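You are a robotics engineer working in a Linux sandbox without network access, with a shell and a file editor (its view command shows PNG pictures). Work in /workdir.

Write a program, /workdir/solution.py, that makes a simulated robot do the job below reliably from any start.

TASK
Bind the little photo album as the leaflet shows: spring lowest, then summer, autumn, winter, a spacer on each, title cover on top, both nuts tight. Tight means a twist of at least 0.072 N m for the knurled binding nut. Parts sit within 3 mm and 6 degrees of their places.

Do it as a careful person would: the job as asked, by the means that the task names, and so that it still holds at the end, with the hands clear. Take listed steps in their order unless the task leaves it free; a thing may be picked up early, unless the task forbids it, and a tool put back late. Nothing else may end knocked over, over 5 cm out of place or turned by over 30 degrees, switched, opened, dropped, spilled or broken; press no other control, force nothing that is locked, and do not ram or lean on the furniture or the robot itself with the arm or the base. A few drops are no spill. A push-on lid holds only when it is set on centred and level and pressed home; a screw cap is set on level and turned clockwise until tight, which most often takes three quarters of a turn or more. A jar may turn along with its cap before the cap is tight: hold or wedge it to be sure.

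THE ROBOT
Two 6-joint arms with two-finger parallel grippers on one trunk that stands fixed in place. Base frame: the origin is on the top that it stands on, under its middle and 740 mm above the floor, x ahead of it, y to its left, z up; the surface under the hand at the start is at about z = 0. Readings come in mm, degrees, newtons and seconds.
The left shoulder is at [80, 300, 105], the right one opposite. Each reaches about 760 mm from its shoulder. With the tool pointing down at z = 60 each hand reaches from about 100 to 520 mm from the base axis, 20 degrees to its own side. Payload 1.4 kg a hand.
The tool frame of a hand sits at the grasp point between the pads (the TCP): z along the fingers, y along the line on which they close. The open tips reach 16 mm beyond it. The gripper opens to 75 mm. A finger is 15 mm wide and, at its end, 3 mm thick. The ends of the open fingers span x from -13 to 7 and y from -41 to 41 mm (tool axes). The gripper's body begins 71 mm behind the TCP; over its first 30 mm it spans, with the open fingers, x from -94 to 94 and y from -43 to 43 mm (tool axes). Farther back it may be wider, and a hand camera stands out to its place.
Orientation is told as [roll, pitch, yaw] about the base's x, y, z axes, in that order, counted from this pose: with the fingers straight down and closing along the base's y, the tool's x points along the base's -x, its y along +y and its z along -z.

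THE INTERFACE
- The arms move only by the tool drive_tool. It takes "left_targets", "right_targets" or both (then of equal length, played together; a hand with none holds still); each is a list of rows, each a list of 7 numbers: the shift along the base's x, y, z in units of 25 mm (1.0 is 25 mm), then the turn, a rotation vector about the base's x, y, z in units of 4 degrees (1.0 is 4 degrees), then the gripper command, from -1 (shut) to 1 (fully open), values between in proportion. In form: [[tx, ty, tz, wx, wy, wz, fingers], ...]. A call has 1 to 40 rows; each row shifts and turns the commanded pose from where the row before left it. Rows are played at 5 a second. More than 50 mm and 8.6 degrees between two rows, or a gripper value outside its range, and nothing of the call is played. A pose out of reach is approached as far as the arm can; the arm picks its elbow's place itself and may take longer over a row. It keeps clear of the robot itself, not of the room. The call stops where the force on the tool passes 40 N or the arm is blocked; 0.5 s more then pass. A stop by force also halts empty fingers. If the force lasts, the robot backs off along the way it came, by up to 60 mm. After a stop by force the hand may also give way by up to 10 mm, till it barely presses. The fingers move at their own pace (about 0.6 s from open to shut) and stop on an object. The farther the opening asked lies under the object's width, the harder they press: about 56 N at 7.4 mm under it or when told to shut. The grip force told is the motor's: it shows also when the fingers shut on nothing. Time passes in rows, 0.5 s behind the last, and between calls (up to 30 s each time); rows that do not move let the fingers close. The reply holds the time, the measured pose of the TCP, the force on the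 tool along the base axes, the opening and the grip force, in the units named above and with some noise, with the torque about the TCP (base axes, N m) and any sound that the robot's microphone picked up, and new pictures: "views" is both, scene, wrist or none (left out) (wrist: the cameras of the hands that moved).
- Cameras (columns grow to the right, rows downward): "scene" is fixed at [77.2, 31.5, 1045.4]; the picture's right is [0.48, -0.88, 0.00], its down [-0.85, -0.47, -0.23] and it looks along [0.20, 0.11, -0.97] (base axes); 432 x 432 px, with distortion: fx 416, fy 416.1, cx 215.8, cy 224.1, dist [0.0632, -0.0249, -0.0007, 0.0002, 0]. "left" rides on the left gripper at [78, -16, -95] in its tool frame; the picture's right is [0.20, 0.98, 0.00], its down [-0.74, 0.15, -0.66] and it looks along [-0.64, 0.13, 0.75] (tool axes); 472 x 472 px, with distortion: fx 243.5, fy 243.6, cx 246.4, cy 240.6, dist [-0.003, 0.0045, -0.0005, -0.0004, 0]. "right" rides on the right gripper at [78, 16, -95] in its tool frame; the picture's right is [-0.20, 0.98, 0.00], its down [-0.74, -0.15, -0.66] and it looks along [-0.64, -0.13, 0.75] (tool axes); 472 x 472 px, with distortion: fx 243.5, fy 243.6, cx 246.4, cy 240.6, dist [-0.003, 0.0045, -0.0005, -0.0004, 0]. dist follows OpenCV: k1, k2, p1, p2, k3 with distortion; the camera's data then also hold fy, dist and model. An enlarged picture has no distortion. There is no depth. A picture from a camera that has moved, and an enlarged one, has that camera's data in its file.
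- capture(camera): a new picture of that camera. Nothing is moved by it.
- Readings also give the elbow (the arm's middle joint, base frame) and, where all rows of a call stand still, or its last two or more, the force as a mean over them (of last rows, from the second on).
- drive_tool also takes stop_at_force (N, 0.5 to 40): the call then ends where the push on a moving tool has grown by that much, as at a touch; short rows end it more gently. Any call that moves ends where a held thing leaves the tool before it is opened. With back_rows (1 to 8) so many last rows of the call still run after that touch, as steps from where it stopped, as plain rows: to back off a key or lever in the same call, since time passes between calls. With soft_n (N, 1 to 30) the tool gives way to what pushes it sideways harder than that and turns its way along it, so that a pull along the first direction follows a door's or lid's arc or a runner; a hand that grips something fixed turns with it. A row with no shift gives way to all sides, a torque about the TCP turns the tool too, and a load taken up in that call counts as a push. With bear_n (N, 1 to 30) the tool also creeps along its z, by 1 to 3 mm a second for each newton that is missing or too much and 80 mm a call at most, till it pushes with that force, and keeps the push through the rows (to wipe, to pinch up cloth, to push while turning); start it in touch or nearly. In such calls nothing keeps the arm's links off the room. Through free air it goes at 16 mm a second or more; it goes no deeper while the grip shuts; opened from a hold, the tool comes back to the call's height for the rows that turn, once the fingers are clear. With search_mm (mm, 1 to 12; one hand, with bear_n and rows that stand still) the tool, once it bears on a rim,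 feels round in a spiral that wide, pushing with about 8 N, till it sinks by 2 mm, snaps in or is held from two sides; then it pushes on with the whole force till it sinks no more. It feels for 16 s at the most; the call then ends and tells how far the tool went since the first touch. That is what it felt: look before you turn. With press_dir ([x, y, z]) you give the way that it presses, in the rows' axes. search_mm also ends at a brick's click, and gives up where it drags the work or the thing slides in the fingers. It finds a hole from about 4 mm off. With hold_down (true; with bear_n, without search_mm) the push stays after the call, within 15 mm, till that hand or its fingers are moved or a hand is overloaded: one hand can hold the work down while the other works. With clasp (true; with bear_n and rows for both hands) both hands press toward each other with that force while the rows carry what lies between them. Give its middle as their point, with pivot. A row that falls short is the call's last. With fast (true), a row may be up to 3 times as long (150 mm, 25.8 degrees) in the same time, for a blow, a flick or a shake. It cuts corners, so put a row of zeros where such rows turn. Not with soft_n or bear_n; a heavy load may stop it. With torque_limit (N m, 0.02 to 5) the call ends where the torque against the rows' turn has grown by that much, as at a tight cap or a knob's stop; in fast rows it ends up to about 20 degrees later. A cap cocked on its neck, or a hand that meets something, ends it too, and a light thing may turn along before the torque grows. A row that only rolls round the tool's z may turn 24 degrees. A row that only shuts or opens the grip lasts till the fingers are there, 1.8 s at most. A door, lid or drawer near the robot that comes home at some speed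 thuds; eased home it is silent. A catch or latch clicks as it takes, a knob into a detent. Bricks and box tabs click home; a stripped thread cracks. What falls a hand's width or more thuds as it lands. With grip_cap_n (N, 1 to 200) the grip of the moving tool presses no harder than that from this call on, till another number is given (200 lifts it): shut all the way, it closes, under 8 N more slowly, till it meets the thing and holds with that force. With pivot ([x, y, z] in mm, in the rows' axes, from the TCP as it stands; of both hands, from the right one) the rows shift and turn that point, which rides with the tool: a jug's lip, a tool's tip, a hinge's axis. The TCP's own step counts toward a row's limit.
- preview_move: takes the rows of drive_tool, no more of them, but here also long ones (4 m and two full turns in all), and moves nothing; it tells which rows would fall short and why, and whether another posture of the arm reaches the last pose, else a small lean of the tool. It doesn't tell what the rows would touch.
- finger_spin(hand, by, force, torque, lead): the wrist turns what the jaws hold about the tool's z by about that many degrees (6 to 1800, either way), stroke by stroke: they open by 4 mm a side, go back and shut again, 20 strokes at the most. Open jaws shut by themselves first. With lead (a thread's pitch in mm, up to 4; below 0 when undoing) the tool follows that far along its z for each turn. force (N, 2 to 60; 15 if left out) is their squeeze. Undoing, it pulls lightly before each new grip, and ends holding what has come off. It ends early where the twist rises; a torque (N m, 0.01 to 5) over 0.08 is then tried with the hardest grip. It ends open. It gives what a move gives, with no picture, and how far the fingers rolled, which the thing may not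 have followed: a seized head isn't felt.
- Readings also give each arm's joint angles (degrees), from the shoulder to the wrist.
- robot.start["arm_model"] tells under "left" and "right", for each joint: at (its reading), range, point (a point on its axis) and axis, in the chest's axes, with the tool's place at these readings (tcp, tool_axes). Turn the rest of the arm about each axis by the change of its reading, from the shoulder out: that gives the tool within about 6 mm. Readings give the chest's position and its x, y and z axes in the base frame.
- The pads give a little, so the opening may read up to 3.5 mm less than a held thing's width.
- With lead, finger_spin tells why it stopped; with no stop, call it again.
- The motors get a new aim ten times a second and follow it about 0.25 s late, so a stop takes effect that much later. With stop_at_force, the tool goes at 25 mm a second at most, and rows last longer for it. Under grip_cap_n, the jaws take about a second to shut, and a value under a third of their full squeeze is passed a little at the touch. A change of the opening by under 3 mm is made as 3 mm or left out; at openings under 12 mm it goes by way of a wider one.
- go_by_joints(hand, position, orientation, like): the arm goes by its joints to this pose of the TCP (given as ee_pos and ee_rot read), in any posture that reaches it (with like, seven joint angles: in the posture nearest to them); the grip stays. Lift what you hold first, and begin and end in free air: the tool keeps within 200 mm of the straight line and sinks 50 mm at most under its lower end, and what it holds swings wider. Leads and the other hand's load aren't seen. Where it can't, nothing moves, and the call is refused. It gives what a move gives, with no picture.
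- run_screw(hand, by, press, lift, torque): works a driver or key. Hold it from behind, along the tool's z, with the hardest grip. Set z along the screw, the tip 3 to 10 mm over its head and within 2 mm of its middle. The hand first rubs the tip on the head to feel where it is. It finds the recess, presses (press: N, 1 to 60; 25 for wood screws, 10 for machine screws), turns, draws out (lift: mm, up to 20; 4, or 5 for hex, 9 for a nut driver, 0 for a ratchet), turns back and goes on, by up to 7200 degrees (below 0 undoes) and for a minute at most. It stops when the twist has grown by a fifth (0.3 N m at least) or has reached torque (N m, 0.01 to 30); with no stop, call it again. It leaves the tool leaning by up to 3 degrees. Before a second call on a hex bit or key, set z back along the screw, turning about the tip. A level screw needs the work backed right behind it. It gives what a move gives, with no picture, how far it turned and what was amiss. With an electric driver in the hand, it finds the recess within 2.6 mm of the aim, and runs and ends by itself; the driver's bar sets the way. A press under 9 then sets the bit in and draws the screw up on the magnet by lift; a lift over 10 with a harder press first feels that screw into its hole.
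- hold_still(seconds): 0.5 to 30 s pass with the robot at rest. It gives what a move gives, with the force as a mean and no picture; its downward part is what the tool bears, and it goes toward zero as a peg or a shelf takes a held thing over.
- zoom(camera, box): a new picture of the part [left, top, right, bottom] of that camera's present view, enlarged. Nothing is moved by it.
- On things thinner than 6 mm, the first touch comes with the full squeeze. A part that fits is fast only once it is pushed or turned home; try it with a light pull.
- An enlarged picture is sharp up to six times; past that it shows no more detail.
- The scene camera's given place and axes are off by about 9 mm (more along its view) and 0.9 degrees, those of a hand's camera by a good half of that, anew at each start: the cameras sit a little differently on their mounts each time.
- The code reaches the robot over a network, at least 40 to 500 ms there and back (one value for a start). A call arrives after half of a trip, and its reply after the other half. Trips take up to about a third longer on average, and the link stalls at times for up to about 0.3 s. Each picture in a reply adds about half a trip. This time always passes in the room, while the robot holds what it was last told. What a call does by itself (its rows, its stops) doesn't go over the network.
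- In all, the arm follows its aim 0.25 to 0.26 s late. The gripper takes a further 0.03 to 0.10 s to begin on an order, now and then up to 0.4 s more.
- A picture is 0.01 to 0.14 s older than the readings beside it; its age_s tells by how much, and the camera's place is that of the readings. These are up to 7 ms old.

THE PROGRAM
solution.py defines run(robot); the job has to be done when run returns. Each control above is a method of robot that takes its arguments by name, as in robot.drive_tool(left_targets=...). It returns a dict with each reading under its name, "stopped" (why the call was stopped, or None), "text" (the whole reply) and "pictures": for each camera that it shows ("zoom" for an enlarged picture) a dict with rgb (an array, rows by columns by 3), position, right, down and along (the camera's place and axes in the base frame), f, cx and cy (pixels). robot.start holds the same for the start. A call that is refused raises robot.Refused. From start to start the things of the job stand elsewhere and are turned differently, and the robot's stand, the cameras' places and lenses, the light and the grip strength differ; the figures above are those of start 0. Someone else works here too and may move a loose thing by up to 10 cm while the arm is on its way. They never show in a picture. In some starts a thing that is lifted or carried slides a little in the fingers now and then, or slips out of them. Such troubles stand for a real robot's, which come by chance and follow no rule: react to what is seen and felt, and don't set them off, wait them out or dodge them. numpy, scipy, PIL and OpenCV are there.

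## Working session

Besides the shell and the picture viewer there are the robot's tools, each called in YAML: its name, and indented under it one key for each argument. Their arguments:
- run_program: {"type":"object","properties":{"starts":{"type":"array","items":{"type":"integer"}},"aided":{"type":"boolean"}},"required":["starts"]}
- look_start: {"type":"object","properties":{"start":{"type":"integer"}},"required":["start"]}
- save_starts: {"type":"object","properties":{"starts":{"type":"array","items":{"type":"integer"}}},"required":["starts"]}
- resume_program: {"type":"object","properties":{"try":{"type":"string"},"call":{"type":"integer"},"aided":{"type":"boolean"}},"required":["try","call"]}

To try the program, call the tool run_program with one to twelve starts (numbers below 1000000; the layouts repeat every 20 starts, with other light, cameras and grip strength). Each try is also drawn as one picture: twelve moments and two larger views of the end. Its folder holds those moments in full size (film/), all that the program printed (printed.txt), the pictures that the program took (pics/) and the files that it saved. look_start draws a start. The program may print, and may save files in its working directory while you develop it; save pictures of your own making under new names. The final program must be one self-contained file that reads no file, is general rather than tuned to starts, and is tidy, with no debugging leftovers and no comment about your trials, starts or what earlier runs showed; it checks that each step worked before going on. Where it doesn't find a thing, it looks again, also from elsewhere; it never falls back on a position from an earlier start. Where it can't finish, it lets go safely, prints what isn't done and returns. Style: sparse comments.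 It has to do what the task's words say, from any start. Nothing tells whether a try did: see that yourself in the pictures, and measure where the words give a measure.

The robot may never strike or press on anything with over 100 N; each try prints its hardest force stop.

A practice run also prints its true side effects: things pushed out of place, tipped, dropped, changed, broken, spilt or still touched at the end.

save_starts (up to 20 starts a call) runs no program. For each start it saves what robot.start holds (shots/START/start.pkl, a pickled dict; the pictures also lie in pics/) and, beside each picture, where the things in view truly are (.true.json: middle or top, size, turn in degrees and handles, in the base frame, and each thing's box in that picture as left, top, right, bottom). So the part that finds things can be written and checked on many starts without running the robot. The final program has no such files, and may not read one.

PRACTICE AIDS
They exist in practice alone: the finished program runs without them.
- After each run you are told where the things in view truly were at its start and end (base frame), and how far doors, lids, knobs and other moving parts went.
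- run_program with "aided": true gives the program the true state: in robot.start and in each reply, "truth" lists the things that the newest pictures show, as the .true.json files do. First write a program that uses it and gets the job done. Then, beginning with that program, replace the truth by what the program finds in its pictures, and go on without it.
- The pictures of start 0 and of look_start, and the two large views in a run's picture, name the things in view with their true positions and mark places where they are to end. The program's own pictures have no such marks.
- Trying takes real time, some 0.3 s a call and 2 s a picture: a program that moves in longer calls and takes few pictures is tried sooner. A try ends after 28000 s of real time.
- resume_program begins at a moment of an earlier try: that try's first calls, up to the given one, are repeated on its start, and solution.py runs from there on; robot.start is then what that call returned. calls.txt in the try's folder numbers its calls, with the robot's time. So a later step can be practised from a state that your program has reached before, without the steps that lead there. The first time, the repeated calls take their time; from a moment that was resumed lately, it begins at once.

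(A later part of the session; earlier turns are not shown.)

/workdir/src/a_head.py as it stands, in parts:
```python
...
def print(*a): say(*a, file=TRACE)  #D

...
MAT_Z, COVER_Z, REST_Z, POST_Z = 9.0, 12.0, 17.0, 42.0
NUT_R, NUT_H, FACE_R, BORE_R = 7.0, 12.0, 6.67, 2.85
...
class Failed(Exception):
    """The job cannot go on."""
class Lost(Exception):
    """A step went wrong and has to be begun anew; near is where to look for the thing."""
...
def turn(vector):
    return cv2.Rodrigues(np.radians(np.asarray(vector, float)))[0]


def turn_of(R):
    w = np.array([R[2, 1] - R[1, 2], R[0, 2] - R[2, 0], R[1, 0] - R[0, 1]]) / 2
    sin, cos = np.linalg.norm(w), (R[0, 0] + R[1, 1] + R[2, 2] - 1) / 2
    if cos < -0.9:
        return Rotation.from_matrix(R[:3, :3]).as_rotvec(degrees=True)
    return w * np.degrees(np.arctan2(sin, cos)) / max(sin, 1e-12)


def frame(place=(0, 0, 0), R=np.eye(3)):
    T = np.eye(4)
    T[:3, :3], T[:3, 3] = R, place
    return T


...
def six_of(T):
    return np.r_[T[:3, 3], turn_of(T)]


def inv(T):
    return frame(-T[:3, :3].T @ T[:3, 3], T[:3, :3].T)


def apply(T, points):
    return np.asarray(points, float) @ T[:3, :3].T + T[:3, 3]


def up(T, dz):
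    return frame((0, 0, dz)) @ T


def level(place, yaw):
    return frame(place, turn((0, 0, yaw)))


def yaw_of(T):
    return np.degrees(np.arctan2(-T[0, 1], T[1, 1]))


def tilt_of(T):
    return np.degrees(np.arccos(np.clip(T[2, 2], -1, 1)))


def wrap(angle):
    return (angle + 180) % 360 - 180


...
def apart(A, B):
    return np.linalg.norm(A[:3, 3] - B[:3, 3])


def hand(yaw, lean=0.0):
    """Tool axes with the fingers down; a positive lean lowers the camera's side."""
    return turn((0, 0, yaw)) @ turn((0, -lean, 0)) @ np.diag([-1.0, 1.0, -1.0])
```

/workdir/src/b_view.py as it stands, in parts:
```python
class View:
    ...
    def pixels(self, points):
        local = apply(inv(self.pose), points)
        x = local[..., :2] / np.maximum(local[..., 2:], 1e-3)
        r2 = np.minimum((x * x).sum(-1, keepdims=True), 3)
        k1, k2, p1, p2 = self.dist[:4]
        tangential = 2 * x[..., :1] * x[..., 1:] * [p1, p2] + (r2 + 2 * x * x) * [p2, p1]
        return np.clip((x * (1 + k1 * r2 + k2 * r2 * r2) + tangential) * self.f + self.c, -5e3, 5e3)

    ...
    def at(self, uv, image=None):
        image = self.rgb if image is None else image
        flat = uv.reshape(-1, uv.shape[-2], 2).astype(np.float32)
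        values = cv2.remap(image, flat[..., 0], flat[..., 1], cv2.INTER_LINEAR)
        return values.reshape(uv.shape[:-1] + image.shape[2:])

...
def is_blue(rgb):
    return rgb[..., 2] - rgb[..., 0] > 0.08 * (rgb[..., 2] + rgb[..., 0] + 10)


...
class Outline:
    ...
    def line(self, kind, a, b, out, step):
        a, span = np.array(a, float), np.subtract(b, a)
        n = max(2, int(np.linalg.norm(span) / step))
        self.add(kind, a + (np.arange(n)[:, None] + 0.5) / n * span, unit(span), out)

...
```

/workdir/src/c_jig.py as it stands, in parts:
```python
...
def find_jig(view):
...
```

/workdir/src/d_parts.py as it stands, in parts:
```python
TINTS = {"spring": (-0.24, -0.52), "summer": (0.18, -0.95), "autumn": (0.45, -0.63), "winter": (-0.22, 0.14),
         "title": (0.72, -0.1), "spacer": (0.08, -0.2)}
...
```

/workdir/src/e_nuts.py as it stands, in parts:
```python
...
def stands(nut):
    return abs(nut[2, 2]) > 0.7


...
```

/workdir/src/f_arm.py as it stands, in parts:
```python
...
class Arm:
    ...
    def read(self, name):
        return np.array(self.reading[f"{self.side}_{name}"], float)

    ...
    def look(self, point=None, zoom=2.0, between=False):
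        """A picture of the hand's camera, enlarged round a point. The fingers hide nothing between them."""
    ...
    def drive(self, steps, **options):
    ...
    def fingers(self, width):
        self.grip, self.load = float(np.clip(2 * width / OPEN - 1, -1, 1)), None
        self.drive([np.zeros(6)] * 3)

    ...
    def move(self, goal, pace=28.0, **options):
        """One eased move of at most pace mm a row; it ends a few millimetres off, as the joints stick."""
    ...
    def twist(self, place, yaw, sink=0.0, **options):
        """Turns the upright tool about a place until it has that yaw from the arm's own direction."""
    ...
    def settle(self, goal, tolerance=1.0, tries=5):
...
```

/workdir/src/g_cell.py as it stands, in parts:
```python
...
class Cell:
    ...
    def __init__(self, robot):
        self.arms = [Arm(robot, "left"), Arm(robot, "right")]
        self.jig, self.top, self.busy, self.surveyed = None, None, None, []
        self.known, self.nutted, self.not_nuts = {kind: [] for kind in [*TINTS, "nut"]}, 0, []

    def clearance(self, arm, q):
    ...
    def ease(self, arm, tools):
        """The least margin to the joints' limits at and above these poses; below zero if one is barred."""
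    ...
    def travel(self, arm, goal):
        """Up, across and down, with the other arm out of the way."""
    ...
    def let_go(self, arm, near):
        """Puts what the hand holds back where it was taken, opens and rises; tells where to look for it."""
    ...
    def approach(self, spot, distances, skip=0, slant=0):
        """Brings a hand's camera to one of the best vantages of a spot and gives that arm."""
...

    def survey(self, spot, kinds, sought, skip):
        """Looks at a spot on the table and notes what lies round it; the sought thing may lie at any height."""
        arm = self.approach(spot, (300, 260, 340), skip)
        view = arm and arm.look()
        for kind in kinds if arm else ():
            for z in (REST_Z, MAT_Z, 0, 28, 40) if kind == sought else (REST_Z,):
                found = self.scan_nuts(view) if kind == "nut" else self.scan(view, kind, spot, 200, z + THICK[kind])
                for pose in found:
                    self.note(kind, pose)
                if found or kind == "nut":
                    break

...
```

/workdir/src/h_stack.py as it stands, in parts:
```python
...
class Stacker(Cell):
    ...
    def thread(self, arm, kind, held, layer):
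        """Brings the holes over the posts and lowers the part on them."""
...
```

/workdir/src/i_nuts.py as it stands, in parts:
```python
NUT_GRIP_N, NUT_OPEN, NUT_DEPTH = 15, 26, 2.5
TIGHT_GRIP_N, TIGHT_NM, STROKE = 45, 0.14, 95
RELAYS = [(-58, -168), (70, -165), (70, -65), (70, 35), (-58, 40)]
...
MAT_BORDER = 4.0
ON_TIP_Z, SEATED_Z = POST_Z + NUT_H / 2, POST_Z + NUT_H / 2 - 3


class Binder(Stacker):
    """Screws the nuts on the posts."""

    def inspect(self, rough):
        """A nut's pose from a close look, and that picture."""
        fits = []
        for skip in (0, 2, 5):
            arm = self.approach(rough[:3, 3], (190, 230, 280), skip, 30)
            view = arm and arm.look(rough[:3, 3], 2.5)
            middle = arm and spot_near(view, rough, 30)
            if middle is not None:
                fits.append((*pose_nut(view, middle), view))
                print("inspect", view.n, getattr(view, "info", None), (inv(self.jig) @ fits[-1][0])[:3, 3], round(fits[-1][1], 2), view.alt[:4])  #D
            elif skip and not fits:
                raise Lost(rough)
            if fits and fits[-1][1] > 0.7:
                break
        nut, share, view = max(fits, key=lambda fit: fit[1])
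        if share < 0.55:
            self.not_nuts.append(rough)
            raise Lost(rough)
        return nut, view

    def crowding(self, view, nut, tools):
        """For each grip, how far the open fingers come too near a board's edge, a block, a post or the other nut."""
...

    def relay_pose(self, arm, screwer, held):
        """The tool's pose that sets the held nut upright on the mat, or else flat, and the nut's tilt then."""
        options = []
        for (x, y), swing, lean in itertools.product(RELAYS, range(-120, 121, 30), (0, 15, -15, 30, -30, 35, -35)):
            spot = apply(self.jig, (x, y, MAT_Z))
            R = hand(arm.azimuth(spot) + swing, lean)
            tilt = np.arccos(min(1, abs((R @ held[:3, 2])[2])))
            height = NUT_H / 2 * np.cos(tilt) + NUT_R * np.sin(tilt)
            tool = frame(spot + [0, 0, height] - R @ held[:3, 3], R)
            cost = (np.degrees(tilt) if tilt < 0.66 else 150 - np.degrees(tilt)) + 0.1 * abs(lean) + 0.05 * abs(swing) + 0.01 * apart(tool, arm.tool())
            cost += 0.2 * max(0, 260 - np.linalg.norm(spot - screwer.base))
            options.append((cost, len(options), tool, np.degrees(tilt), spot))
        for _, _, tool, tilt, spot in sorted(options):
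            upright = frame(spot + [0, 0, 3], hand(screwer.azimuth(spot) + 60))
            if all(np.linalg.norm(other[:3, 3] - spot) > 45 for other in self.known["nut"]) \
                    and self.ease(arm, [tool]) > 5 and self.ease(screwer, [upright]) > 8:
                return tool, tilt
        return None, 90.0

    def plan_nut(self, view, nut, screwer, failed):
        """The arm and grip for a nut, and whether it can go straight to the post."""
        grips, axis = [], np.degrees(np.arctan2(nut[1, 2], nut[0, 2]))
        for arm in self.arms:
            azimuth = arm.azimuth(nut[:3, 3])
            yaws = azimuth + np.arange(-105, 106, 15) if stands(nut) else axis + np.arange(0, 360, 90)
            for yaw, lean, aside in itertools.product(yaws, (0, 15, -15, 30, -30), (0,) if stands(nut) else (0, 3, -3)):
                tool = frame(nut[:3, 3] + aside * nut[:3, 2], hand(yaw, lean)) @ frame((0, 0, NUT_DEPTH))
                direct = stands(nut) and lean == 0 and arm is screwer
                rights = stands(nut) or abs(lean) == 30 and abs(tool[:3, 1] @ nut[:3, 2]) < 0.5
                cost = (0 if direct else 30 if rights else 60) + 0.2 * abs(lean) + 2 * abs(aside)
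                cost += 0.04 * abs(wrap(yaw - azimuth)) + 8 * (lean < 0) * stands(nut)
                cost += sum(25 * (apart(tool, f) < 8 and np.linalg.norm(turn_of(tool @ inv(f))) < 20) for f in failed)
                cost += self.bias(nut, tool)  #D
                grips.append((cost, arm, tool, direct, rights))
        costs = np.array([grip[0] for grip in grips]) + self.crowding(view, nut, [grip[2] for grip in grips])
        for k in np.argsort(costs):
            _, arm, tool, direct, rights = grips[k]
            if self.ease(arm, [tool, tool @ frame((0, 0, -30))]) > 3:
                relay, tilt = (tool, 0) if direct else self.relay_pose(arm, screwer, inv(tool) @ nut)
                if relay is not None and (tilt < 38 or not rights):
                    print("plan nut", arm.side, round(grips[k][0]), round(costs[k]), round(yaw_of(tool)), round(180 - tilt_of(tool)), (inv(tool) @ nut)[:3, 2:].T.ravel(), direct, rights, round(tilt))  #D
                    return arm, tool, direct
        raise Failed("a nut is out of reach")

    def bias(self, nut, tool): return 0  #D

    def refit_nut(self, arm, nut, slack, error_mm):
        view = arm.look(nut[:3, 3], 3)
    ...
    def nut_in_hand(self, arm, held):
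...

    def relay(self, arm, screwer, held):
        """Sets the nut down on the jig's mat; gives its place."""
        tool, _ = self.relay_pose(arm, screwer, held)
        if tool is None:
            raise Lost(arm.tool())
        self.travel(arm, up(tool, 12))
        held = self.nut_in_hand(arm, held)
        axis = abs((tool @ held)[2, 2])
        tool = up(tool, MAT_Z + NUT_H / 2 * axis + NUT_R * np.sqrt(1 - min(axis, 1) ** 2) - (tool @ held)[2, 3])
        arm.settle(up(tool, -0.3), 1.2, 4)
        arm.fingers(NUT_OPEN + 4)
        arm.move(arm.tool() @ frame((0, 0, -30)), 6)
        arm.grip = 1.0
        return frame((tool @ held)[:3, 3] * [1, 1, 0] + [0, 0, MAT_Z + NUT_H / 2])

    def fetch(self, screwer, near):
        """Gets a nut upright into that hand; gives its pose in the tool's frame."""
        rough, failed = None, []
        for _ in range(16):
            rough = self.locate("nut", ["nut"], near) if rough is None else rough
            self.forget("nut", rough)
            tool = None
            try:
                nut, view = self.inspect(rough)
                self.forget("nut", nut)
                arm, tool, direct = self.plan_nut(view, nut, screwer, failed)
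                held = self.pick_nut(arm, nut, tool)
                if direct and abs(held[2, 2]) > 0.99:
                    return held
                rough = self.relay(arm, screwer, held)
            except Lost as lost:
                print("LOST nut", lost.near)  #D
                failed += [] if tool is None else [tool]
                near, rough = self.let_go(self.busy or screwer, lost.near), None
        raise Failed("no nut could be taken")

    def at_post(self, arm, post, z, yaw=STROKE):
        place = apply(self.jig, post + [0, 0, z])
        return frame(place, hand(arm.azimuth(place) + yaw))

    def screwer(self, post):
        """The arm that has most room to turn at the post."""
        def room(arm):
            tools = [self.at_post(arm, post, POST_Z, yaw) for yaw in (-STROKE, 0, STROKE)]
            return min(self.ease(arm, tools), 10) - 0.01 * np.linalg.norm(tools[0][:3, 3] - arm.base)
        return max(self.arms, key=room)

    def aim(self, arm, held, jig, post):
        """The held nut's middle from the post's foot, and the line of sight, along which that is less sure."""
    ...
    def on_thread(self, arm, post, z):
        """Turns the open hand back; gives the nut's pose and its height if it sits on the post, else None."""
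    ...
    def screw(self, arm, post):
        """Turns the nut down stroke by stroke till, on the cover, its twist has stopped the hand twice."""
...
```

View /workdir/dev/m1.png

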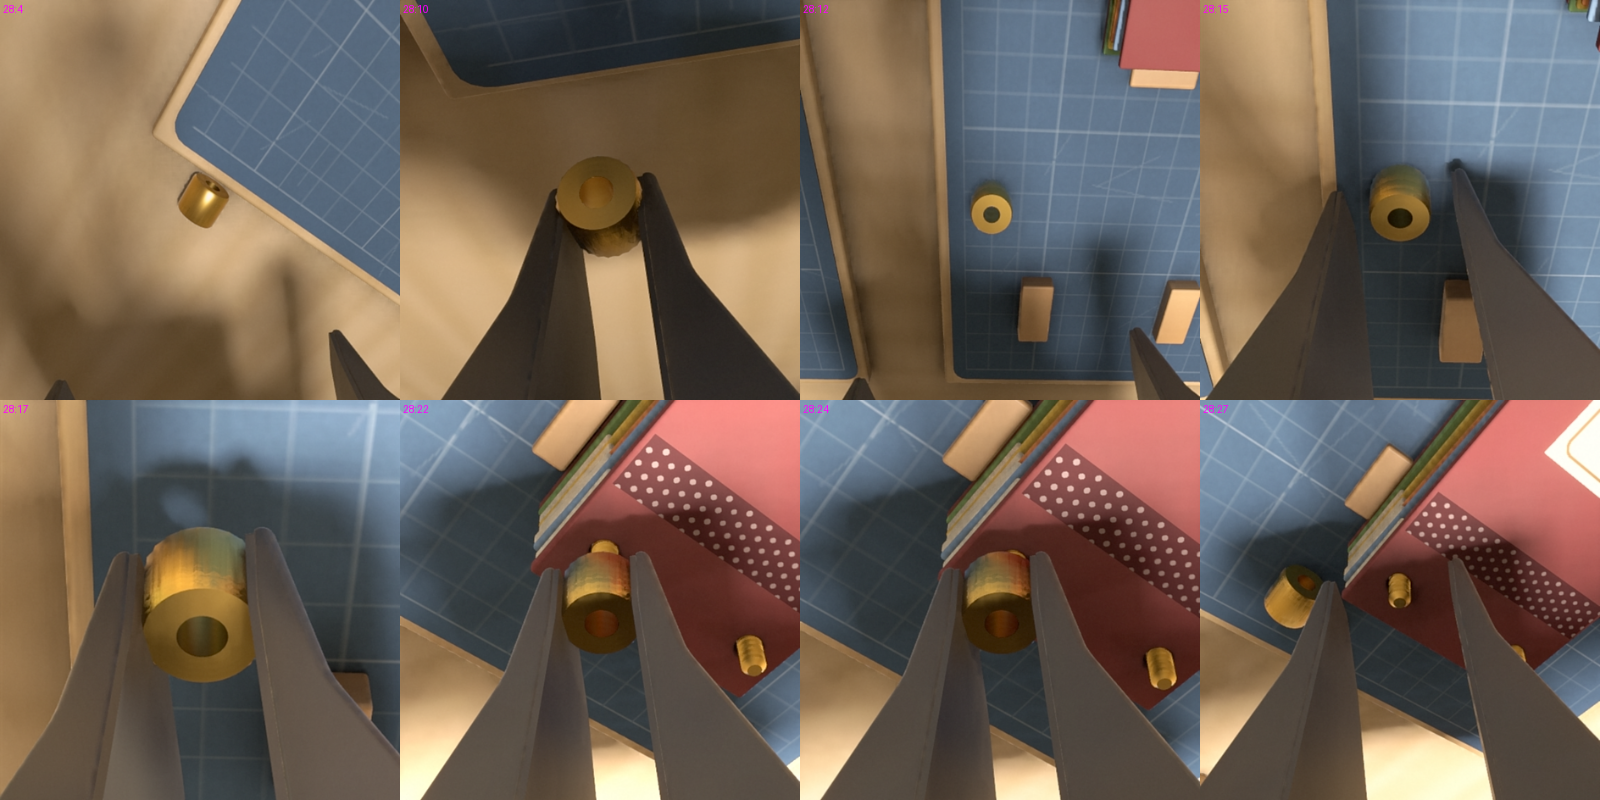

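```bash
cd /workdir && cat src/h_stack.py src/c_jig.py
```

```text
PART_GRIP_N = 18
ON_REST = np.array([5, 5, 4, 1.5, 1.5, 4])
IN_HAND = np.array([2, 4, 3, 6, 3, 3])
ON_POSTS = np.array([1, 1, 4, 1, 1, 1.5])


class Stacker(Cell):
    """Puts the pages, spacers and the cover on the posts."""

    def seat(self, layer):
        """The layer's pose in the jig's frame."""
        return frame((0, 0, COVER_Z + sum(THICK[kind] for kind in ORDER[:layer + 1])))

    def plan_grip(self, kind, part, layer):
        """The arm and the tool's pose on the part that reach both its place and the posts."""
        options = []
        for arm, yaw, lean, back in itertools.product(self.arms, (-90, 90), (0, 8, 15, 22, 30, -8, -15, -22),
                                                      (0,) if kind == "spacer" else (0, 20, 40, 60)):
            cost = 0.25 * abs(lean) + 0.3 * back
            if options and cost - 12 > min(options)[0]:
                continue
            grip = frame((0, -back, -THICK[kind] / 2), hand(yaw, lean)) @ frame((0, 0, 3.5))
            margin = self.ease(arm, [part @ grip, self.jig @ self.seat(layer) @ grip])
            if margin > 3:
                options.append((cost - min(margin, 12), len(options), arm, grip))
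                options[-1] += ((yaw, lean, back, margin),)  #D
        if not options:
            raise Failed(f"the {kind} is out of reach")
        print("plan", kind, min(options)[2].side, min(options)[4])  #D
        return min(options)[2:4]

    def refit(self, view, kind, part):
        pose, share = fit_part(view, kind, part, ON_REST, 5)
        print("   refit", view.n, view.info, six_of(inv(part) @ pose))  #D
        if share > 0.65:
            return pose
        for pose in self.scan(view, kind, part[:3, 3], 110, part[2, 3]):
            if apart(pose, part) < 20:
                flipped = kind == "spacer" and abs(wrap(yaw_of(pose) - yaw_of(part))) > 90
                return pose @ level((0, 0, 0), 180 * flipped)
        raise Lost(part)

    def pick(self, arm, kind, part, grip):
        """Takes the part by its long edges; gives its pose in the tool's frame."""
        arm.grip = 0.9
        self.travel(arm, up(part @ grip, 35))
        part = self.refit(arm.look(), kind, part)
        arm.move(up(part @ grip, 10), 8)
        for _ in range(4):
            part = self.refit(arm.look(part[:3, 3], between=True), kind, part)
            error = six_of(inv(part) @ arm.tool() @ inv(grip))
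            print("   grip error", error)  #D
            if (np.abs(error) < [1.5, 2, 0.9, 2, 1.5, 1.5]).all():
                break
            if np.linalg.norm(error[:2]) > 4:
                arm.settle(up(part @ grip, 10), 2)
            arm.settle(part @ grip, 0.9)
        if not arm.grasp(2 * HALF_WIDTH, PART_GRIP_N):
            raise Lost(part)
        arm.source = arm.tool()
        held = inv(arm.source) @ part
        arm.move(up(arm.source, 25), 6)
        return self.in_hand(arm, kind, held)

    def in_hand(self, arm, kind, held, holes=True):
        view = arm.look((arm.tool() @ held)[:3, 3], between=True)
        for error_mm in (2, 5, 9):
            pose, share = fit_part(view, kind, view.tool @ held, IN_HAND * error_mm / 4, error_mm, holes)
            print("   in hand", view.n, view.info, six_of(inv(view.tool @ held) @ pose))  #D
            if share > 0.65:
                return inv(view.tool) @ pose
        raise Lost(view.tool)

    def track_jig(self, view, jig):
        """The jig's pose as this picture shows it, free of the arm's errors."""
        for reaches in ((3, 2, 1.5), (8, 5, 3, 2, 1.5), (20, 12, 8, 5, 3, 2, 1.5)):
            seen = fit_jig(view, jig, reaches)
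            print("   jig", view.n, getattr(view, "info", None), None if seen is None else six_of(inv(jig) @ seen))  #D
            if seen is not None:
                return seen
        raise Lost(view.tool)

    def observe(self, arm, kind, held, jig):
        holes = (inv(jig) @ arm.tool() @ held)[2, 3] > POST_Z + THICK[kind] + 0.5
        held, view = self.in_hand(arm, kind, held, bool(holes)), arm.look()
        view.hide(apply(view.tool @ held, corners(kind, 2)))
        jig = self.track_jig(view, jig)
        offset = six_of(inv(jig) @ view.tool @ held)
        print("   offset", offset, arm.read("force"))  #D
        return held, jig, offset

    def thread(self, arm, kind, held, layer):
        """Brings the holes over the posts and lowers the part on them."""
        jig, touch, tilt = self.jig, POST_Z + THICK[kind], np.zeros(2)

        def goal(z):
            return jig @ shift([0, 0, z, *np.clip(tilt, -1.5, 1.5), 0]) @ inv(held)

        self.travel(arm, goal(touch + 16))
        pushes = 0
        for _ in range(20):
            held, jig, offset = self.observe(arm, kind, held, jig)
            gap, tilt = offset[2] - touch, offset[3:5]
            miss = np.linalg.norm(offset[:2]) + abs(offset[5]) * 0.3
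            if gap < -2.5 and miss < 2:
                break
            if gap > 6 or miss > 2.5 and gap > 1:
                arm.settle(goal(touch + 4), 1.2, 3)
            elif pushes >= 4 or miss > 3:
                arm.move(up(arm.tool(), 12 + 2 * pushes), 6)
                pushes = 0
            elif gap > 1:
                arm.nudge(goal(touch - (1 if miss > 1.4 else 3.5)), 0.9)
            else:
                arm.nudge(goal(offset[2] - (1.5 if miss > 1.4 and gap > -1 else 3)), 1)
                pushes += 1
        else:
            raise Lost(arm.tool())
        tips = apply(inv(held), [[6, 0, 0], [-6, 0, 0]])[:, 2].min()
        low = self.seat(layer)[2, 3] + max(0, -tips - THICK[kind]) + 0.5
        for _ in range(4):
            z = (inv(jig) @ arm.tool() @ held)[2, 3]
            if z < low + 1.2:
                break
            arm.nudge(goal(max(low, z - 14)), 0.9)
        arm.fingers(68)
        arm.move(up(arm.tool(), POST_Z + 12 - arm.tool()[2, 3]), 8)

    def on_posts(self, arm, layer):
        """The layer's pose on the jig if the posts are seen to pass through it, else None."""
        kind, seat = ORDER[layer], self.seat(layer)
        try:
            jig = self.track_jig(arm.look(), self.jig)
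        except Lost:
            return None
        view = arm.look((jig @ seat)[:3, 3])
        for lift in (0, 5, 10, 16):
            if seat[2, 3] + lift < POST_Z:
                pose, share = fit_part(view, kind, jig @ up(seat, lift), ON_POSTS * (3 if lift else 1), 3, False)
                offset = six_of(inv(jig @ seat) @ pose)
                print("   seated", view.n, view.info, offset)  #D
                if share > 0.7 and np.linalg.norm(offset[:2]) < 2.5 and abs(offset[5]) < 3.5 and offset[2] > -1.5:
                    return inv(jig) @ pose
        return None

    def press(self, arm, layer):
        """Pushes the top layer down with the shut fingers between the posts."""
        tools = [self.jig @ self.seat(layer) @ frame(R=hand(yaw)) for yaw in (0, 30, -30, 60, -60)]
        tool = max(tools, key=lambda tool: self.ease(arm, [tool]))
        self.travel(arm, up(tool, POST_Z + 8 - tool[2, 3]))
        arm.fingers(0)
        arm.settle(up(tool, POST_Z + 3 - tool[2, 3]), 1.5)
        arm.move(up(tool, -5), 3)
        arm.move(up(tool, POST_Z + 12 - tool[2, 3]), 8)
        arm.fingers(68)

    def is_home(self, arm, layer, above):
        """Checks that the layer lies on the stack, from elsewhere if need be, and presses it down if it is high."""
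        others = self.vantages(arm, apply(self.jig, (0, 0, 25)), 190, (0, 60, -60))[:2]
        for pose in [None] * above + others:
            if pose is not None:
                self.travel(arm, pose)
            for _ in range(3):
                seen = self.on_posts(arm, layer)
                if seen is None:
                    break
                if seen[2, 3] < self.seat(layer)[2, 3] + 2.5:
                    self.top = seen
                    return True
                self.press(arm, layer)
        return False

    def stack(self, layer):
        kind, near = ORDER[layer], None
        for _ in range(6):
            part = self.locate(kind, set(ORDER[layer:]), near)
            self.forget(kind, part)
            if kind == "spacer" and abs(wrap(yaw_of(part) - yaw_of(self.jig))) > 90:
                part = part @ level((0, 0, 0), 180)
            arm, grip = self.plan_grip(kind, part, layer)
            try:
                self.thread(arm, kind, self.pick(arm, kind, part, grip), layer)
                near, above = self.jig[:3, 3], True
            except Lost as lost:
                print("LOST", kind, arm.load, lost.near)  #D
                near, above = self.let_go(arm, lost.near), False
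            if np.linalg.norm((near - self.jig[:3, 3])[:2]) < 70 and self.is_home(arm, layer, above):
                return
        raise Failed(f"the {kind} could not be put on")
BORDER, BLOCK, GRID = range(3)


def jig_outline():
    o, top = Outline(), MAT_Z + 2.55
    for x, inward in ((-76, 1), (156, -1)):
        o.line(BORDER, (x, -175, MAT_Z), (x, 49, MAT_Z), (inward, 0, 0), 4)
    for y, inward in ((-184, 1), (58, -1)):
        o.line(BORDER, (-67, y, MAT_Z), (147, y, MAT_Z), (0, inward, 0), 4)
    for s in (1, -1):
        o.line(BLOCK, (-14, s * 83.3 - 63, top), (14, s * 83.3 - 63, top), (0, s, 0), 2)
        for y, end in itertools.product((-8, -118), (1, -1)):
            o.line(BLOCK, (s * 36.3, y, top), (s * 36.3, y + end * 8.5, top), (s, 0, 0), 2)
            o.line(BLOCK, (s * 30.5, y + end * 9.9, top), (s * 35, y + end * 9.9, top), (0, end, 0), 1.5)
    for x in range(-70, 151, 10):
        o.line(GRID, (x, -178, MAT_Z), (x, 52, MAT_Z), (1, 0, 0), 10)
    for y in range(-178, 53, 10):
        o.line(GRID, (-70, y, MAT_Z), (150, y, MAT_Z), (0, 1, 0), 10)
    return o


JIG = jig_outline()


def fit_jig(view, guess, reaches):
    """The jig's pose from the mat's border, the wooden blocks and at last the grid, or None."""
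    pose, grid = guess, JIG.kind == GRID
    mat_side = (JIG.kind == BORDER) & ((JIG.slant(view, pose) * JIG.out).sum(1) > 0)
    for reach in reaches:
        points, uv, normal, across, along = JIG.project(view, pose, 1.5 * mat_side)
        t, rgb, free = profiles(view, uv, normal, reach, np.where(grid, along, 1))
        light, blue = rgb[..., 0] + rgb[..., 1], is_blue(rgb)
        fall = ahead(light, -1) - ahead(light, 1)
        edge = fall / (ahead(light, -3) + 10) * (ahead(is_wood(rgb), -2) & ahead(blue, 3.5))
        ridge = (light - (ahead(light, 2) + ahead(light, -2)) / 2) / (light + 10)
        on_mat = ahead(blue, 2.5) & ahead(blue, -2.5) & (across > 0.65)[:, None] & (reach <= 2)
        score = np.where(grid[:, None], 6 * ridge * on_mat, edge) * (ahead(free, -3) & ahead(free, 3))
        offset, best = peaks(t, score, np.where(grid[:, None], ridge, fall))
        ok = best > 0.15
        if ok.sum() < 30:
            return None
        marks = uv + offset[:, None] * normal
        pose, error = adjust(view, pose, points[ok], marks[ok], normal[ok], max(reach / 2.5, 0.6),
                             guess, np.array([1, 1, 1, 0.2, 0.2, 0.2]) * max(reaches) / 3, ~grid[ok])
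    good = np.abs(error) < 0.6
    lines = [int((good & grid[ok] & (JIG.out[ok, k] != 0)).sum()) for k in (0, 1)]
    edges = [int((good & ~grid[ok] & (JIG.out[ok, k] != 0)).sum()) for k in (0, 1)]
    view.info = (lines, edges, round(float(good.mean()), 2), round(float(np.median(np.abs(error))), 2))  #D
    view.marks = marks[ok][good]  #D
    anchored = min(edges) >= 10 or sum(edges) >= 15 and apart(pose, guess) < 4
    return pose if min(lines) >= 25 and anchored and good.mean() > 0.7 else None


def find_jig(view):
    points, rgb, seen = view.from_above(np.r_[view.pose[:2, 3], MAT_Z], 480, 5)
    blue = (2.0 * is_blue(rgb) - 1) * seen
    patches = [(blue, 1, 42, 80, -175, 50), (blue, 1, -70, -42, -175, 50), (blue, -1.5, -24, 24, -130, 5),
               (blue, 0.4, -40, 40, 25, 52), (blue, 0.4, -40, 40, -178, -150), (blue, -0.6, -100, -82, -175, 50),
               (blue, -0.4, -70, 150, 64, 80), (blue, -0.4, -70, 150, -206, -190),
               (blue, -0.4, 162, 180, -175, 50)]
    for score, guess in best_matches(points, patches, np.arange(-36, 37, 6), 2):
        pose = fit_jig(view, up(guess, -MAT_Z), (30, 20, 12, 8, 5, 3, 2, 1.5)) if score > 3 else None
        print("jig match", round(float(score), 2), guess[:3, 3], yaw_of(guess), getattr(view, "info", None))  #D
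        if pose is not None:
            return pose
    return None
```

```bash
cd /workdir && cp src/i_nuts.py dev/i_nuts_028.py && python3 - <<'E'
import re
p='src/i_nuts.py'; s=open(p).read()
def sub(a,b):
    global s
    assert s.count(a)==1,(s.count(a),a)
    s=s.replace(a,b)
def func(name,new):
    global s
    m=re.search(r'    def %s\(.*?(?=\n    def |\Z)'%name,s,re.S)
    s=s[:m.start()]+new.strip('\n')+'\n'+s[m.end():]

sub('''ON_TIP_Z, SEATED_Z = POST_Z + NUT_H / 2, POST_Z + NUT_H / 2 - 3
''','''ON_TIP_Z, SEATED_Z = POST_Z + NUT_H / 2, POST_Z + NUT_H / 2 - 3
LEANS = (0, 15, -15, 30, -30, 35, -35)
FLIP = frame(R=turn((180, 0, 0)))
UPRIGHT, FLAT, INVERTED = range(3)


def falls(top):
    """How a nut comes to rest when let go with its top that way, and how many degrees it falls."""
    tilt = np.degrees(np.arccos(np.clip(top[2], -1, 1)))
    rest = UPRIGHT if tilt < 38 else FLAT if tilt < 122 else INVERTED
    return rest, abs(tilt - 90 * rest)


def middle_height(top):
    return NUT_H / 2 * abs(top[2]) + NUT_R * np.hypot(top[0], top[1])
''')
sub('''    """Screws the nuts on the posts."""
''','''    """Screws the nuts on the posts. A nut's z points to the end that is taken for its top."""

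    def top_end(self, view, nut):
        """Both ends look alike, but a nut that has toppled off a board points away from it."""
        beside = [[apply(nut, (0, y, sign * z)) * [1, 1, 0] + [0, 0, MAT_Z] for y in (-8, 0, 8) for z in (18, 22, 26)]
                  for sign in (-1, 1)]
        behind, before = is_blue(view.at(np.array([view.pixels(np.array(points)) for points in beside]))).mean(1)
        vote = nut[2, 2] if stands(nut) else behind - before
        if self.last_nut is not None:
            vote += (3 if apart(nut, self.last_nut) < 30 else 0.2) * nut[:3, 2] @ self.last_nut[:3, 2]
        self.last_nut = nut if vote > 0 else nut @ FLIP
        print("   top", round(vote, 2), behind, before, self.last_nut[:3, 2])  #D
        return self.last_nut
''')
sub('''        return nut, view

''','''        return self.top_end(view, nut), view

''')
func('relay_pose','''
    def relay_pose(self, arm, screwer, held):
        """The tool's pose that leaves the held nut on the mat as nearly upright as can be, and how it will rest."""
        options = []
        for (x, y), swing, lean in itertools.product(RELAYS, range(-120, 121, 30), LEANS):
            spot = apply(self.jig, (x, y, MAT_Z))
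            R = hand(arm.azimuth(spot) + swing, lean)
            top = R @ held[:3, 2]
            tool = frame(spot + [0, 0, middle_height(top)] - R @ held[:3, 3], R)
            rest, fall = falls(top)
            cost = 100 * rest + fall + 0.1 * abs(lean) + 0.05 * abs(swing) + 0.01 * apart(tool, arm.tool())
            cost += 0.2 * max(0, 260 - np.linalg.norm(spot - screwer.base))
            options.append((cost, len(options), tool, rest, spot, np.degrees(np.arctan2(top[1], top[0]))))
        for _, _, tool, rest, spot, toward in sorted(options):
            regrips = [hand(toward + 180, 30), hand(toward, -30)] if rest == FLAT else [hand(screwer.azimuth(spot) + 60)]
            if all(np.linalg.norm(other[:3, 3] - spot) > 45 for other in self.known["nut"]) \\
                    and self.ease(arm, [tool]) > 5 \\
                    and any(self.ease(screwer, [frame(spot + [0, 0, 3], R)]) > 8 for R in regrips):
                return tool, rest
        return None, None
''')
func('plan_nut','''
    def plan_nut(self, view, nut, screwer, failed):
        """The arm and grip for a nut, and whether it can go straight to the post."""
        grips, axis = [], np.degrees(np.arctan2(nut[1, 2], nut[0, 2]))
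        for arm in self.arms:
            azimuth = arm.azimuth(nut[:3, 3])
            yaws = azimuth + np.arange(-105, 106, 15) if stands(nut) else axis + np.arange(0, 360, 90)
            for yaw, lean, aside in itertools.product(yaws, LEANS[:5], (0,) if stands(nut) else (0, 3, -3)):
                tool = frame(nut[:3, 3] + aside * nut[:3, 2], hand(yaw, lean)) @ frame((0, 0, NUT_DEPTH))
                rest = min(falls(hand(0, to) @ (inv(tool) @ nut)[:3, 2])[0] for to in LEANS)
                direct = nut[2, 2] > 0.7 and lean == 0 and arm is screwer
                cost = 30 * (rest + 1 - direct) + 0.2 * abs(lean) + 2 * abs(aside)
                cost += 0.04 * abs(wrap(yaw - azimuth)) + 8 * (lean < 0) * stands(nut)
                cost += sum(25 * (apart(tool, f) < 8 and np.linalg.norm(turn_of(tool @ inv(f))) < 20) for f in failed)
                grips.append((cost, arm, tool, direct, rest))
        costs = np.array([grip[0] for grip in grips]) + self.crowding(view, nut, [grip[2] for grip in grips])
        for k in np.argsort(costs):
            _, arm, tool, direct, rest = grips[k]
            if self.ease(arm, [tool, tool @ frame((0, 0, -30))]) > 3 \\
                    and (direct or self.relay_pose(arm, screwer, inv(tool) @ nut)[1] == rest):
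                print("plan nut", arm.side, round(grips[k][0]), round(costs[k]), round(yaw_of(tool)), round(180 - tilt_of(tool)), (inv(tool) @ nut)[:3, 2:].T.ravel(), direct, rest)  #D
                return arm, tool, direct
        raise Failed("a nut is out of reach")
''')
sub('''    def bias(self, nut, tool): return 0  #D

''','')
func('relay','''
    def relay(self, arm, screwer, held):
        """Sets the nut down on the jig's mat; gives its place."""
        tool, _ = self.relay_pose(arm, screwer, held)
        if tool is None:
            raise Lost(arm.tool())
        self.travel(arm, up(tool, 12))
        held = self.nut_in_hand(arm, held)
        self.last_nut = tool @ held
        tool = up(tool, MAT_Z + middle_height(self.last_nut[:3, 2]) - self.last_nut[2, 3])
        arm.settle(up(tool, -0.3), 1.2, 4)
        arm.fingers(NUT_OPEN + 4)
        arm.move(arm.tool() @ frame((0, 0, -30)), 6)
        arm.grip = 1.0
        return frame(self.last_nut[:3, 3] * [1, 1, 0] + [0, 0, MAT_Z + NUT_H / 2])
''')
sub('''    def fetch(self, screwer, near):
        """Gets a nut upright into that hand; gives its pose in the tool's frame."""
        rough, failed = None, []
''','''    def fetch(self, screwer, near, rough=None):
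        """Gets a nut upright into that hand; gives its pose in the tool's frame."""
        failed = []
''')
sub("if direct and abs(held[2, 2]) > 0.99:","if direct and held[2, 2] < -0.99:")
func('set_on','''
    def hover(self, arm, held, jig, post, higher):
        """Brings the bore just over the post's tip; gives the tool's place at which they are in line."""
        upright = self.at_post(arm, post, ON_TIP_Z)[:3, :3]
        for k in range(7):
            held, jig, middle, ray = self.aim(arm, held, jig, post)
            miss = middle + higher * ray - [0, 0, ON_TIP_Z + 4]
            place = arm.tool()[:3, 3] - jig[:3, :3] @ miss
            if np.linalg.norm(miss[:2]) < 0.6 + 0.12 * k and abs(miss[2]) < 1.8:
                return held, jig, place
            if miss[2] < -3.5:
                arm.plumb(arm.tool()[:3, 3], 3 - miss[2])
            else:
                arm.settle(frame(place, upright), 0.5, 4)
        raise Lost(arm.tool())

    def set_on(self, arm, held, post):
        """Presses the nut onto the post's tip and gives it half a turn; False if it slides past the thread."""
        jig, source, higher = self.jig, arm.source, 0.0
        self.travel(arm, self.at_post(arm, post, ON_TIP_Z + 12) @ frame(-held[:3, 3]))
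        for _ in range(5):
            held, jig, place = self.hover(arm, held, jig, post, higher)
            lag = arm.land(place, 4, 5)
            arm.source = arm.tool()
            for turned in (False, True):
                held, jig, middle, ray = self.aim(arm, held, jig, post)
                threaded = middle - ray * (middle[:2] @ ray[:2]) / (ray[:2] @ ray[:2])
                centred = np.linalg.norm(threaded[:2]) < 1.1 + 0.5 * turned and abs(threaded[2] - middle[2] - higher) < 3
                print("   seat", threaded, lag)  #D
                if not centred or not SEATED_Z - 2.5 - turned < threaded[2] < SEATED_Z + 1.7:
                    break
                if turned:
                    arm.drive([[0, 0, max(lag - 2, 0), 0, 0, 0], np.zeros(6)])
                    arm.fingers(NUT_OPEN)
                    return True
                arm.twist(arm.tool()[:3, 3], -STROKE, 0.5, torque_limit=TIGHT_NM)
            if turned:
                arm.twist(arm.tool()[:3, 3], STROKE)
            arm.plumb(arm.tool()[:3, 3], ON_TIP_Z + 5 - middle[2])
            arm.source = source
            if middle[2] + higher < SEATED_Z - 2:
                return False
            if middle[2] > ON_TIP_Z - 2:
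                higher = np.clip(ON_TIP_Z - middle[2], -2, 2)
        raise Lost(arm.tool())
''')
func('fasten','''
    def put_on(self, arm, post, near):
        """Starts a nut on the post, turning it over if it does not catch."""
        rough = None
        for _ in range(4):
            held = self.fetch(arm, near, rough)
            if self.set_on(arm, held, post):
                return
            print("THROUGH")  #D
            rough = self.relay(arm, arm, held @ FLIP)
        raise Failed("a nut does not catch on its thread")

    def fasten(self, post):
        arm, near = self.screwer(post), None
        for _ in range(6):
            try:
                if near is None or self.on_thread(arm, post, SEATED_Z - 2) is None:
                    self.put_on(arm, post, near)
                self.screw(arm, post)
                self.nutted += 1
                return self.let_go(arm, None)
            except Lost as lost:
                print("LOST at post", lost.near)  #D
                near = self.let_go(arm, lost.near)
                self.refind_jig()
        raise Failed("a nut could not be put on")
''')
open(p,'w').write(s)

p='src/f_arm.py'; s=open(p).read()
func('bear','''
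    def step(self, place, dz):
        """A short step up or down that steers back toward the upright through a place."""
        aside = 0 if place is None else np.clip(0.9 * (place - self.tool()[:3, 3])[:2], -0.8, 0.8)
        self.drive([[*np.zeros(2) + aside, dz, 0, 0, 0], np.zeros(6), np.zeros(6)])
        print("      step", dz, self.tool()[:3, 3], self.read("force"))  #D

    def plumb(self, place, height):
        """Rises by that height, keeping over the place."""
        for _ in range(int(height / 2) + 8):
            if self.tool()[2, 3] > place[2] + height - 1:
                break
            self.step(place, 2.5)

    def land(self, place, gap, force):
        """Sinks, steering through the gap under the place, till it pushes with about that force; gives its lag."""
        top, idle, depth = self.tool()[2, 3], self.read("force")[2], 0.0
        while depth < 26:
            free = self.tool()[2, 3] > place[2] - gap and depth < 10
            depth += 1.25 if free else 2
            self.step(place if free else None, -1.25 if free else -2)
            lag = depth - (top - self.tool()[2, 3])
            if lag > 11 or lag > 4 and self.read("force")[2] - idle > force - 1:
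                break
        return lag
''')
open(p,'w').write(s)

p='src/g_cell.py'; s=open(p).read()
sub('''        self.known, self.nutted, self.not_nuts = {kind: [] for kind in [*TINTS, "nut"]}, 0, []
''','''        self.known = {kind: [] for kind in [*TINTS, "nut"]}
        self.nutted, self.not_nuts, self.last_nut = 0, [], None
''')
sub('''    def survey(self''','''    def refind_jig(self):
        """Takes up the jig's new place if it has been shifted."""
        arm = self.approach(apply(self.jig, (20, -63, 0)), (300, 260, 340))
        seen = arm and find_jig(arm.look())
        print("   refind", None if seen is None else six_of(inv(self.jig) @ seen))  #D
        if seen is not None and (np.linalg.norm((seen - self.jig)[:2, 3]) > 4 or abs(yaw_of(seen @ inv(self.jig))) > 1.5):
            self.jig = level(seen[:3, 3] * [1, 1, 0], yaw_of(seen))

    def survey(self''')
open(p,'w').write(s)
E
sed -n 1,75p src/b_view.py; cat build.sh src/x_nut.py
```

```text
class View:
    """One picture with its lens and its camera's pose."""

    def __init__(self, picture):
        self.rgb = picture["rgb"].astype(np.float32)
        self.f = np.array([picture["f"], picture.get("fy", picture["f"])], float)
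        self.c = np.array([picture["cx"], picture["cy"]], float)
        self.dist = np.array(picture.get("dist", np.zeros(5)), float)
        axes = np.array([picture["right"], picture["down"], picture["along"]], float).T
        self.pose = frame(picture["position"], Rotation.from_matrix(axes).as_matrix())
        self.clear = np.ones(self.rgb.shape[:2], np.float32)
        self.zoom = 1.0

    def pixels(self, points):
        local = apply(inv(self.pose), points)
        x = local[..., :2] / np.maximum(local[..., 2:], 1e-3)
        r2 = np.minimum((x * x).sum(-1, keepdims=True), 3)
        k1, k2, p1, p2 = self.dist[:4]
        tangential = 2 * x[..., :1] * x[..., 1:] * [p1, p2] + (r2 + 2 * x * x) * [p2, p1]
        return np.clip((x * (1 + k1 * r2 + k2 * r2 * r2) + tangential) * self.f + self.c, -5e3, 5e3)

    def ray(self, pixel):
        return self.pose[:3, :3] @ unit(np.r_[(np.asarray(pixel) - self.c) / self.f, 1])

    def at(self, uv, image=None):
        image = self.rgb if image is None else image
        flat = uv.reshape(-1, uv.shape[-2], 2).astype(np.float32)
        values = cv2.remap(image, flat[..., 0], flat[..., 1], cv2.INTER_LINEAR)
        return values.reshape(uv.shape[:-1] + image.shape[2:])

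    def sees(self, uv):
        return self.at(uv, self.clear) > 0.99

    def hide(self, points):
        uv = self.pixels(points).astype(np.int32)
        cv2.fillConvexPoly(self.clear, cv2.convexHull(uv), 0.0)

    def from_above(self, centre, half, step):
        """The level plane through centre as a square picture; rows go along x, columns along y."""
        ticks = np.arange(-half, half + step / 2, step)
        x, y = np.meshgrid(ticks, ticks, indexing="ij")
        points = np.stack([x, y, 0 * x], -1) + centre
        uv = self.pixels(points)
        steep = unit(self.pose[:3, 3] - points)[..., 2] > 0.33
        return points, self.at(uv), self.sees(uv) & steep


def tint(rgb):
    """Red and blue against green, as logarithms, which shade hardly changes."""
    logs = np.log(rgb + 6.0)
    return logs[..., [0, 2]] - logs[..., 1:2]


def is_blue(rgb):
    return rgb[..., 2] - rgb[..., 0] > 0.08 * (rgb[..., 2] + rgb[..., 0] + 10)


def is_wood(rgb):
    r, g, b = np.moveaxis(rgb, -1, 0)
    return (r - b > 0.06 * (r + b + 10)) & (r > 45) & (g > 0.55 * r)


def best_matches(points, patches, yaws, count):
    """Level poses where the patches (map, weight, x0, x1, y0, y1) add up best."""
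    step = points[1, 0, 0] - points[0, 0, 0]
    reach = int(max(np.hypot(max(map(abs, p[2:4])), max(map(abs, p[4:6]))) for p in patches) / step) + 1
    ticks = np.arange(-reach, reach + 1) * step
    offsets = np.stack(np.meshgrid(ticks, ticks, indexing="ij"), -1)
    maps = {id(p[0]): p[0].astype(np.float32) for p in patches}
    scores = []
    for yaw in yaws:
        x, y = np.moveaxis(offsets @ turn((0, 0, yaw))[:2, :2], -1, 0)
        kernels = {key: np.zeros(x.shape, np.float32) for key in maps}
        for image, weight, x0, x1, y0, y1 in patches:
            inside = (x >= x0) & (x <= x1) & (y >= y0) & (y <= y1)
#!/bin/bash
cd /workdir/src
python3 - "$@" <<'P'
import sys,glob
files=sorted(glob.glob('[a-i]_*.py'))+sys.argv[1:]
open('../solution.py','w').write('\n\n\n'.join(open(f).read().strip('\n') for f in files)+'\n')
P
python3 -m py_compile ../solution.py
def tr(robot):
    t = robot.capture(camera="scene").get("truth")
    t = t["things"] if isinstance(t, dict) else t
    return [(x["name"][:6], x["centre"], x["yaw"], x.get("tilt")) for x in t or [] if "nut" in x["name"] or x["name"] in ("back cover", "title cover")]

def run(robot):
    robot = Spy(robot)
    b = restore(robot, "/workdir/runs/016_start5/state_426.pkl", 5)
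    try:
        for post in POSTS:
            print("TRUE", tr(robot)); save(b, robot)
            b.fasten(post)
        print("TRUE", tr(robot))
    finally:
        dump(jig=b.jig)
```

```bash
cd /workdir && ./build.sh t_dev.py x_nut.py && echo ok
```

```text
ok
```

resume_program:
  try: "016_start5"
  call: 426
  aided: true

```text
start 5: the program ran to its end; ended at 1911 s after 610 calls; force stops 0; side effects: none; picture: runs/029_start5/film.png
truly, at the start (base frame, mm): green album page middle [342.0, -344.0, 20.0], turned -90.0 degrees; spacer strip middle [417.0, -12.0, 19.0], turned -90.0 degrees; yellow album page middle [450.0, 185.0, 20.0], turned -93.0 degrees; spacer strip middle [417.0, -70.0, 19.0], turned -90.0 degrees; orange album page middle [429.0, -344.0, 20.0], turned -90.0 degrees; spacer strip middle [417.0, -128.0, 19.0], turned -90.0 degrees; blue album page middle [363.0, 190.0, 20.0], turned -93.0 degrees; spacer strip middle [417.0, -186.0, 19.0], turned -90.0 degrees; title cover middle [277.0, 195.0, 19.0], turned -93.0 degrees; knurled binding nut middle [209.0, -393.0, 6.0], turned 87.0 degrees; blue craft board middle [363.0, 190.0, 9.0], turned -93.0 degrees; blue craft board middle [342.0, -344.0, 9.0], turned -90.0 degrees; blue craft board middle [342.0, -99.0, 9.0], turned -90.0 degrees; back cover middle [302.0, -99.0, 26.0], turned -90.0 degrees; leaflet middle [607.0, -99.0, 133.0], turned -90.0 degrees
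truly, at the end (base frame, mm): green album page middle [303.0, -99.0, 16.0], turned -91.0 degrees; spacer strip middle [303.0, -36.0, 16.0], turned -91.0 degrees; yellow album page middle [302.0, -99.0, 21.0], turned -91.0 degrees; spacer strip middle [303.0, -36.0, 20.0], turned -91.0 degrees; orange album page middle [302.0, -99.0, 26.0], turned -91.0 degrees; spacer strip middle [303.0, -36.0, 25.0], turned -90.0 degrees; blue album page middle [303.0, -99.0, 31.0], turned -90.0 degrees; spacer strip middle [303.0, -36.0, 30.0], turned -91.0 degrees; title cover middle [302.0, -98.0, 35.0], turned -91.0 degrees; knurled binding nut middle [323.0, -36.0, 41.0], turned -75.0 degrees; knurled binding nut middle [285.0, -35.0, 41.0], turned -172.0 degrees; back cover middle [303.0, -99.0, 27.0], turned -91.0 degrees; blue craft board middle [343.0, -98.0, 9.0], turned -90.0 degrees; blue craft board middle [363.0, 190.0, 9.0], turned -93.0 degrees; leaflet middle [607.0, -99.0, 133.0], turned -90.0 degrees; blue craft board middle [342.0, -344.0, 9.0], turned -90.0 degrees
```

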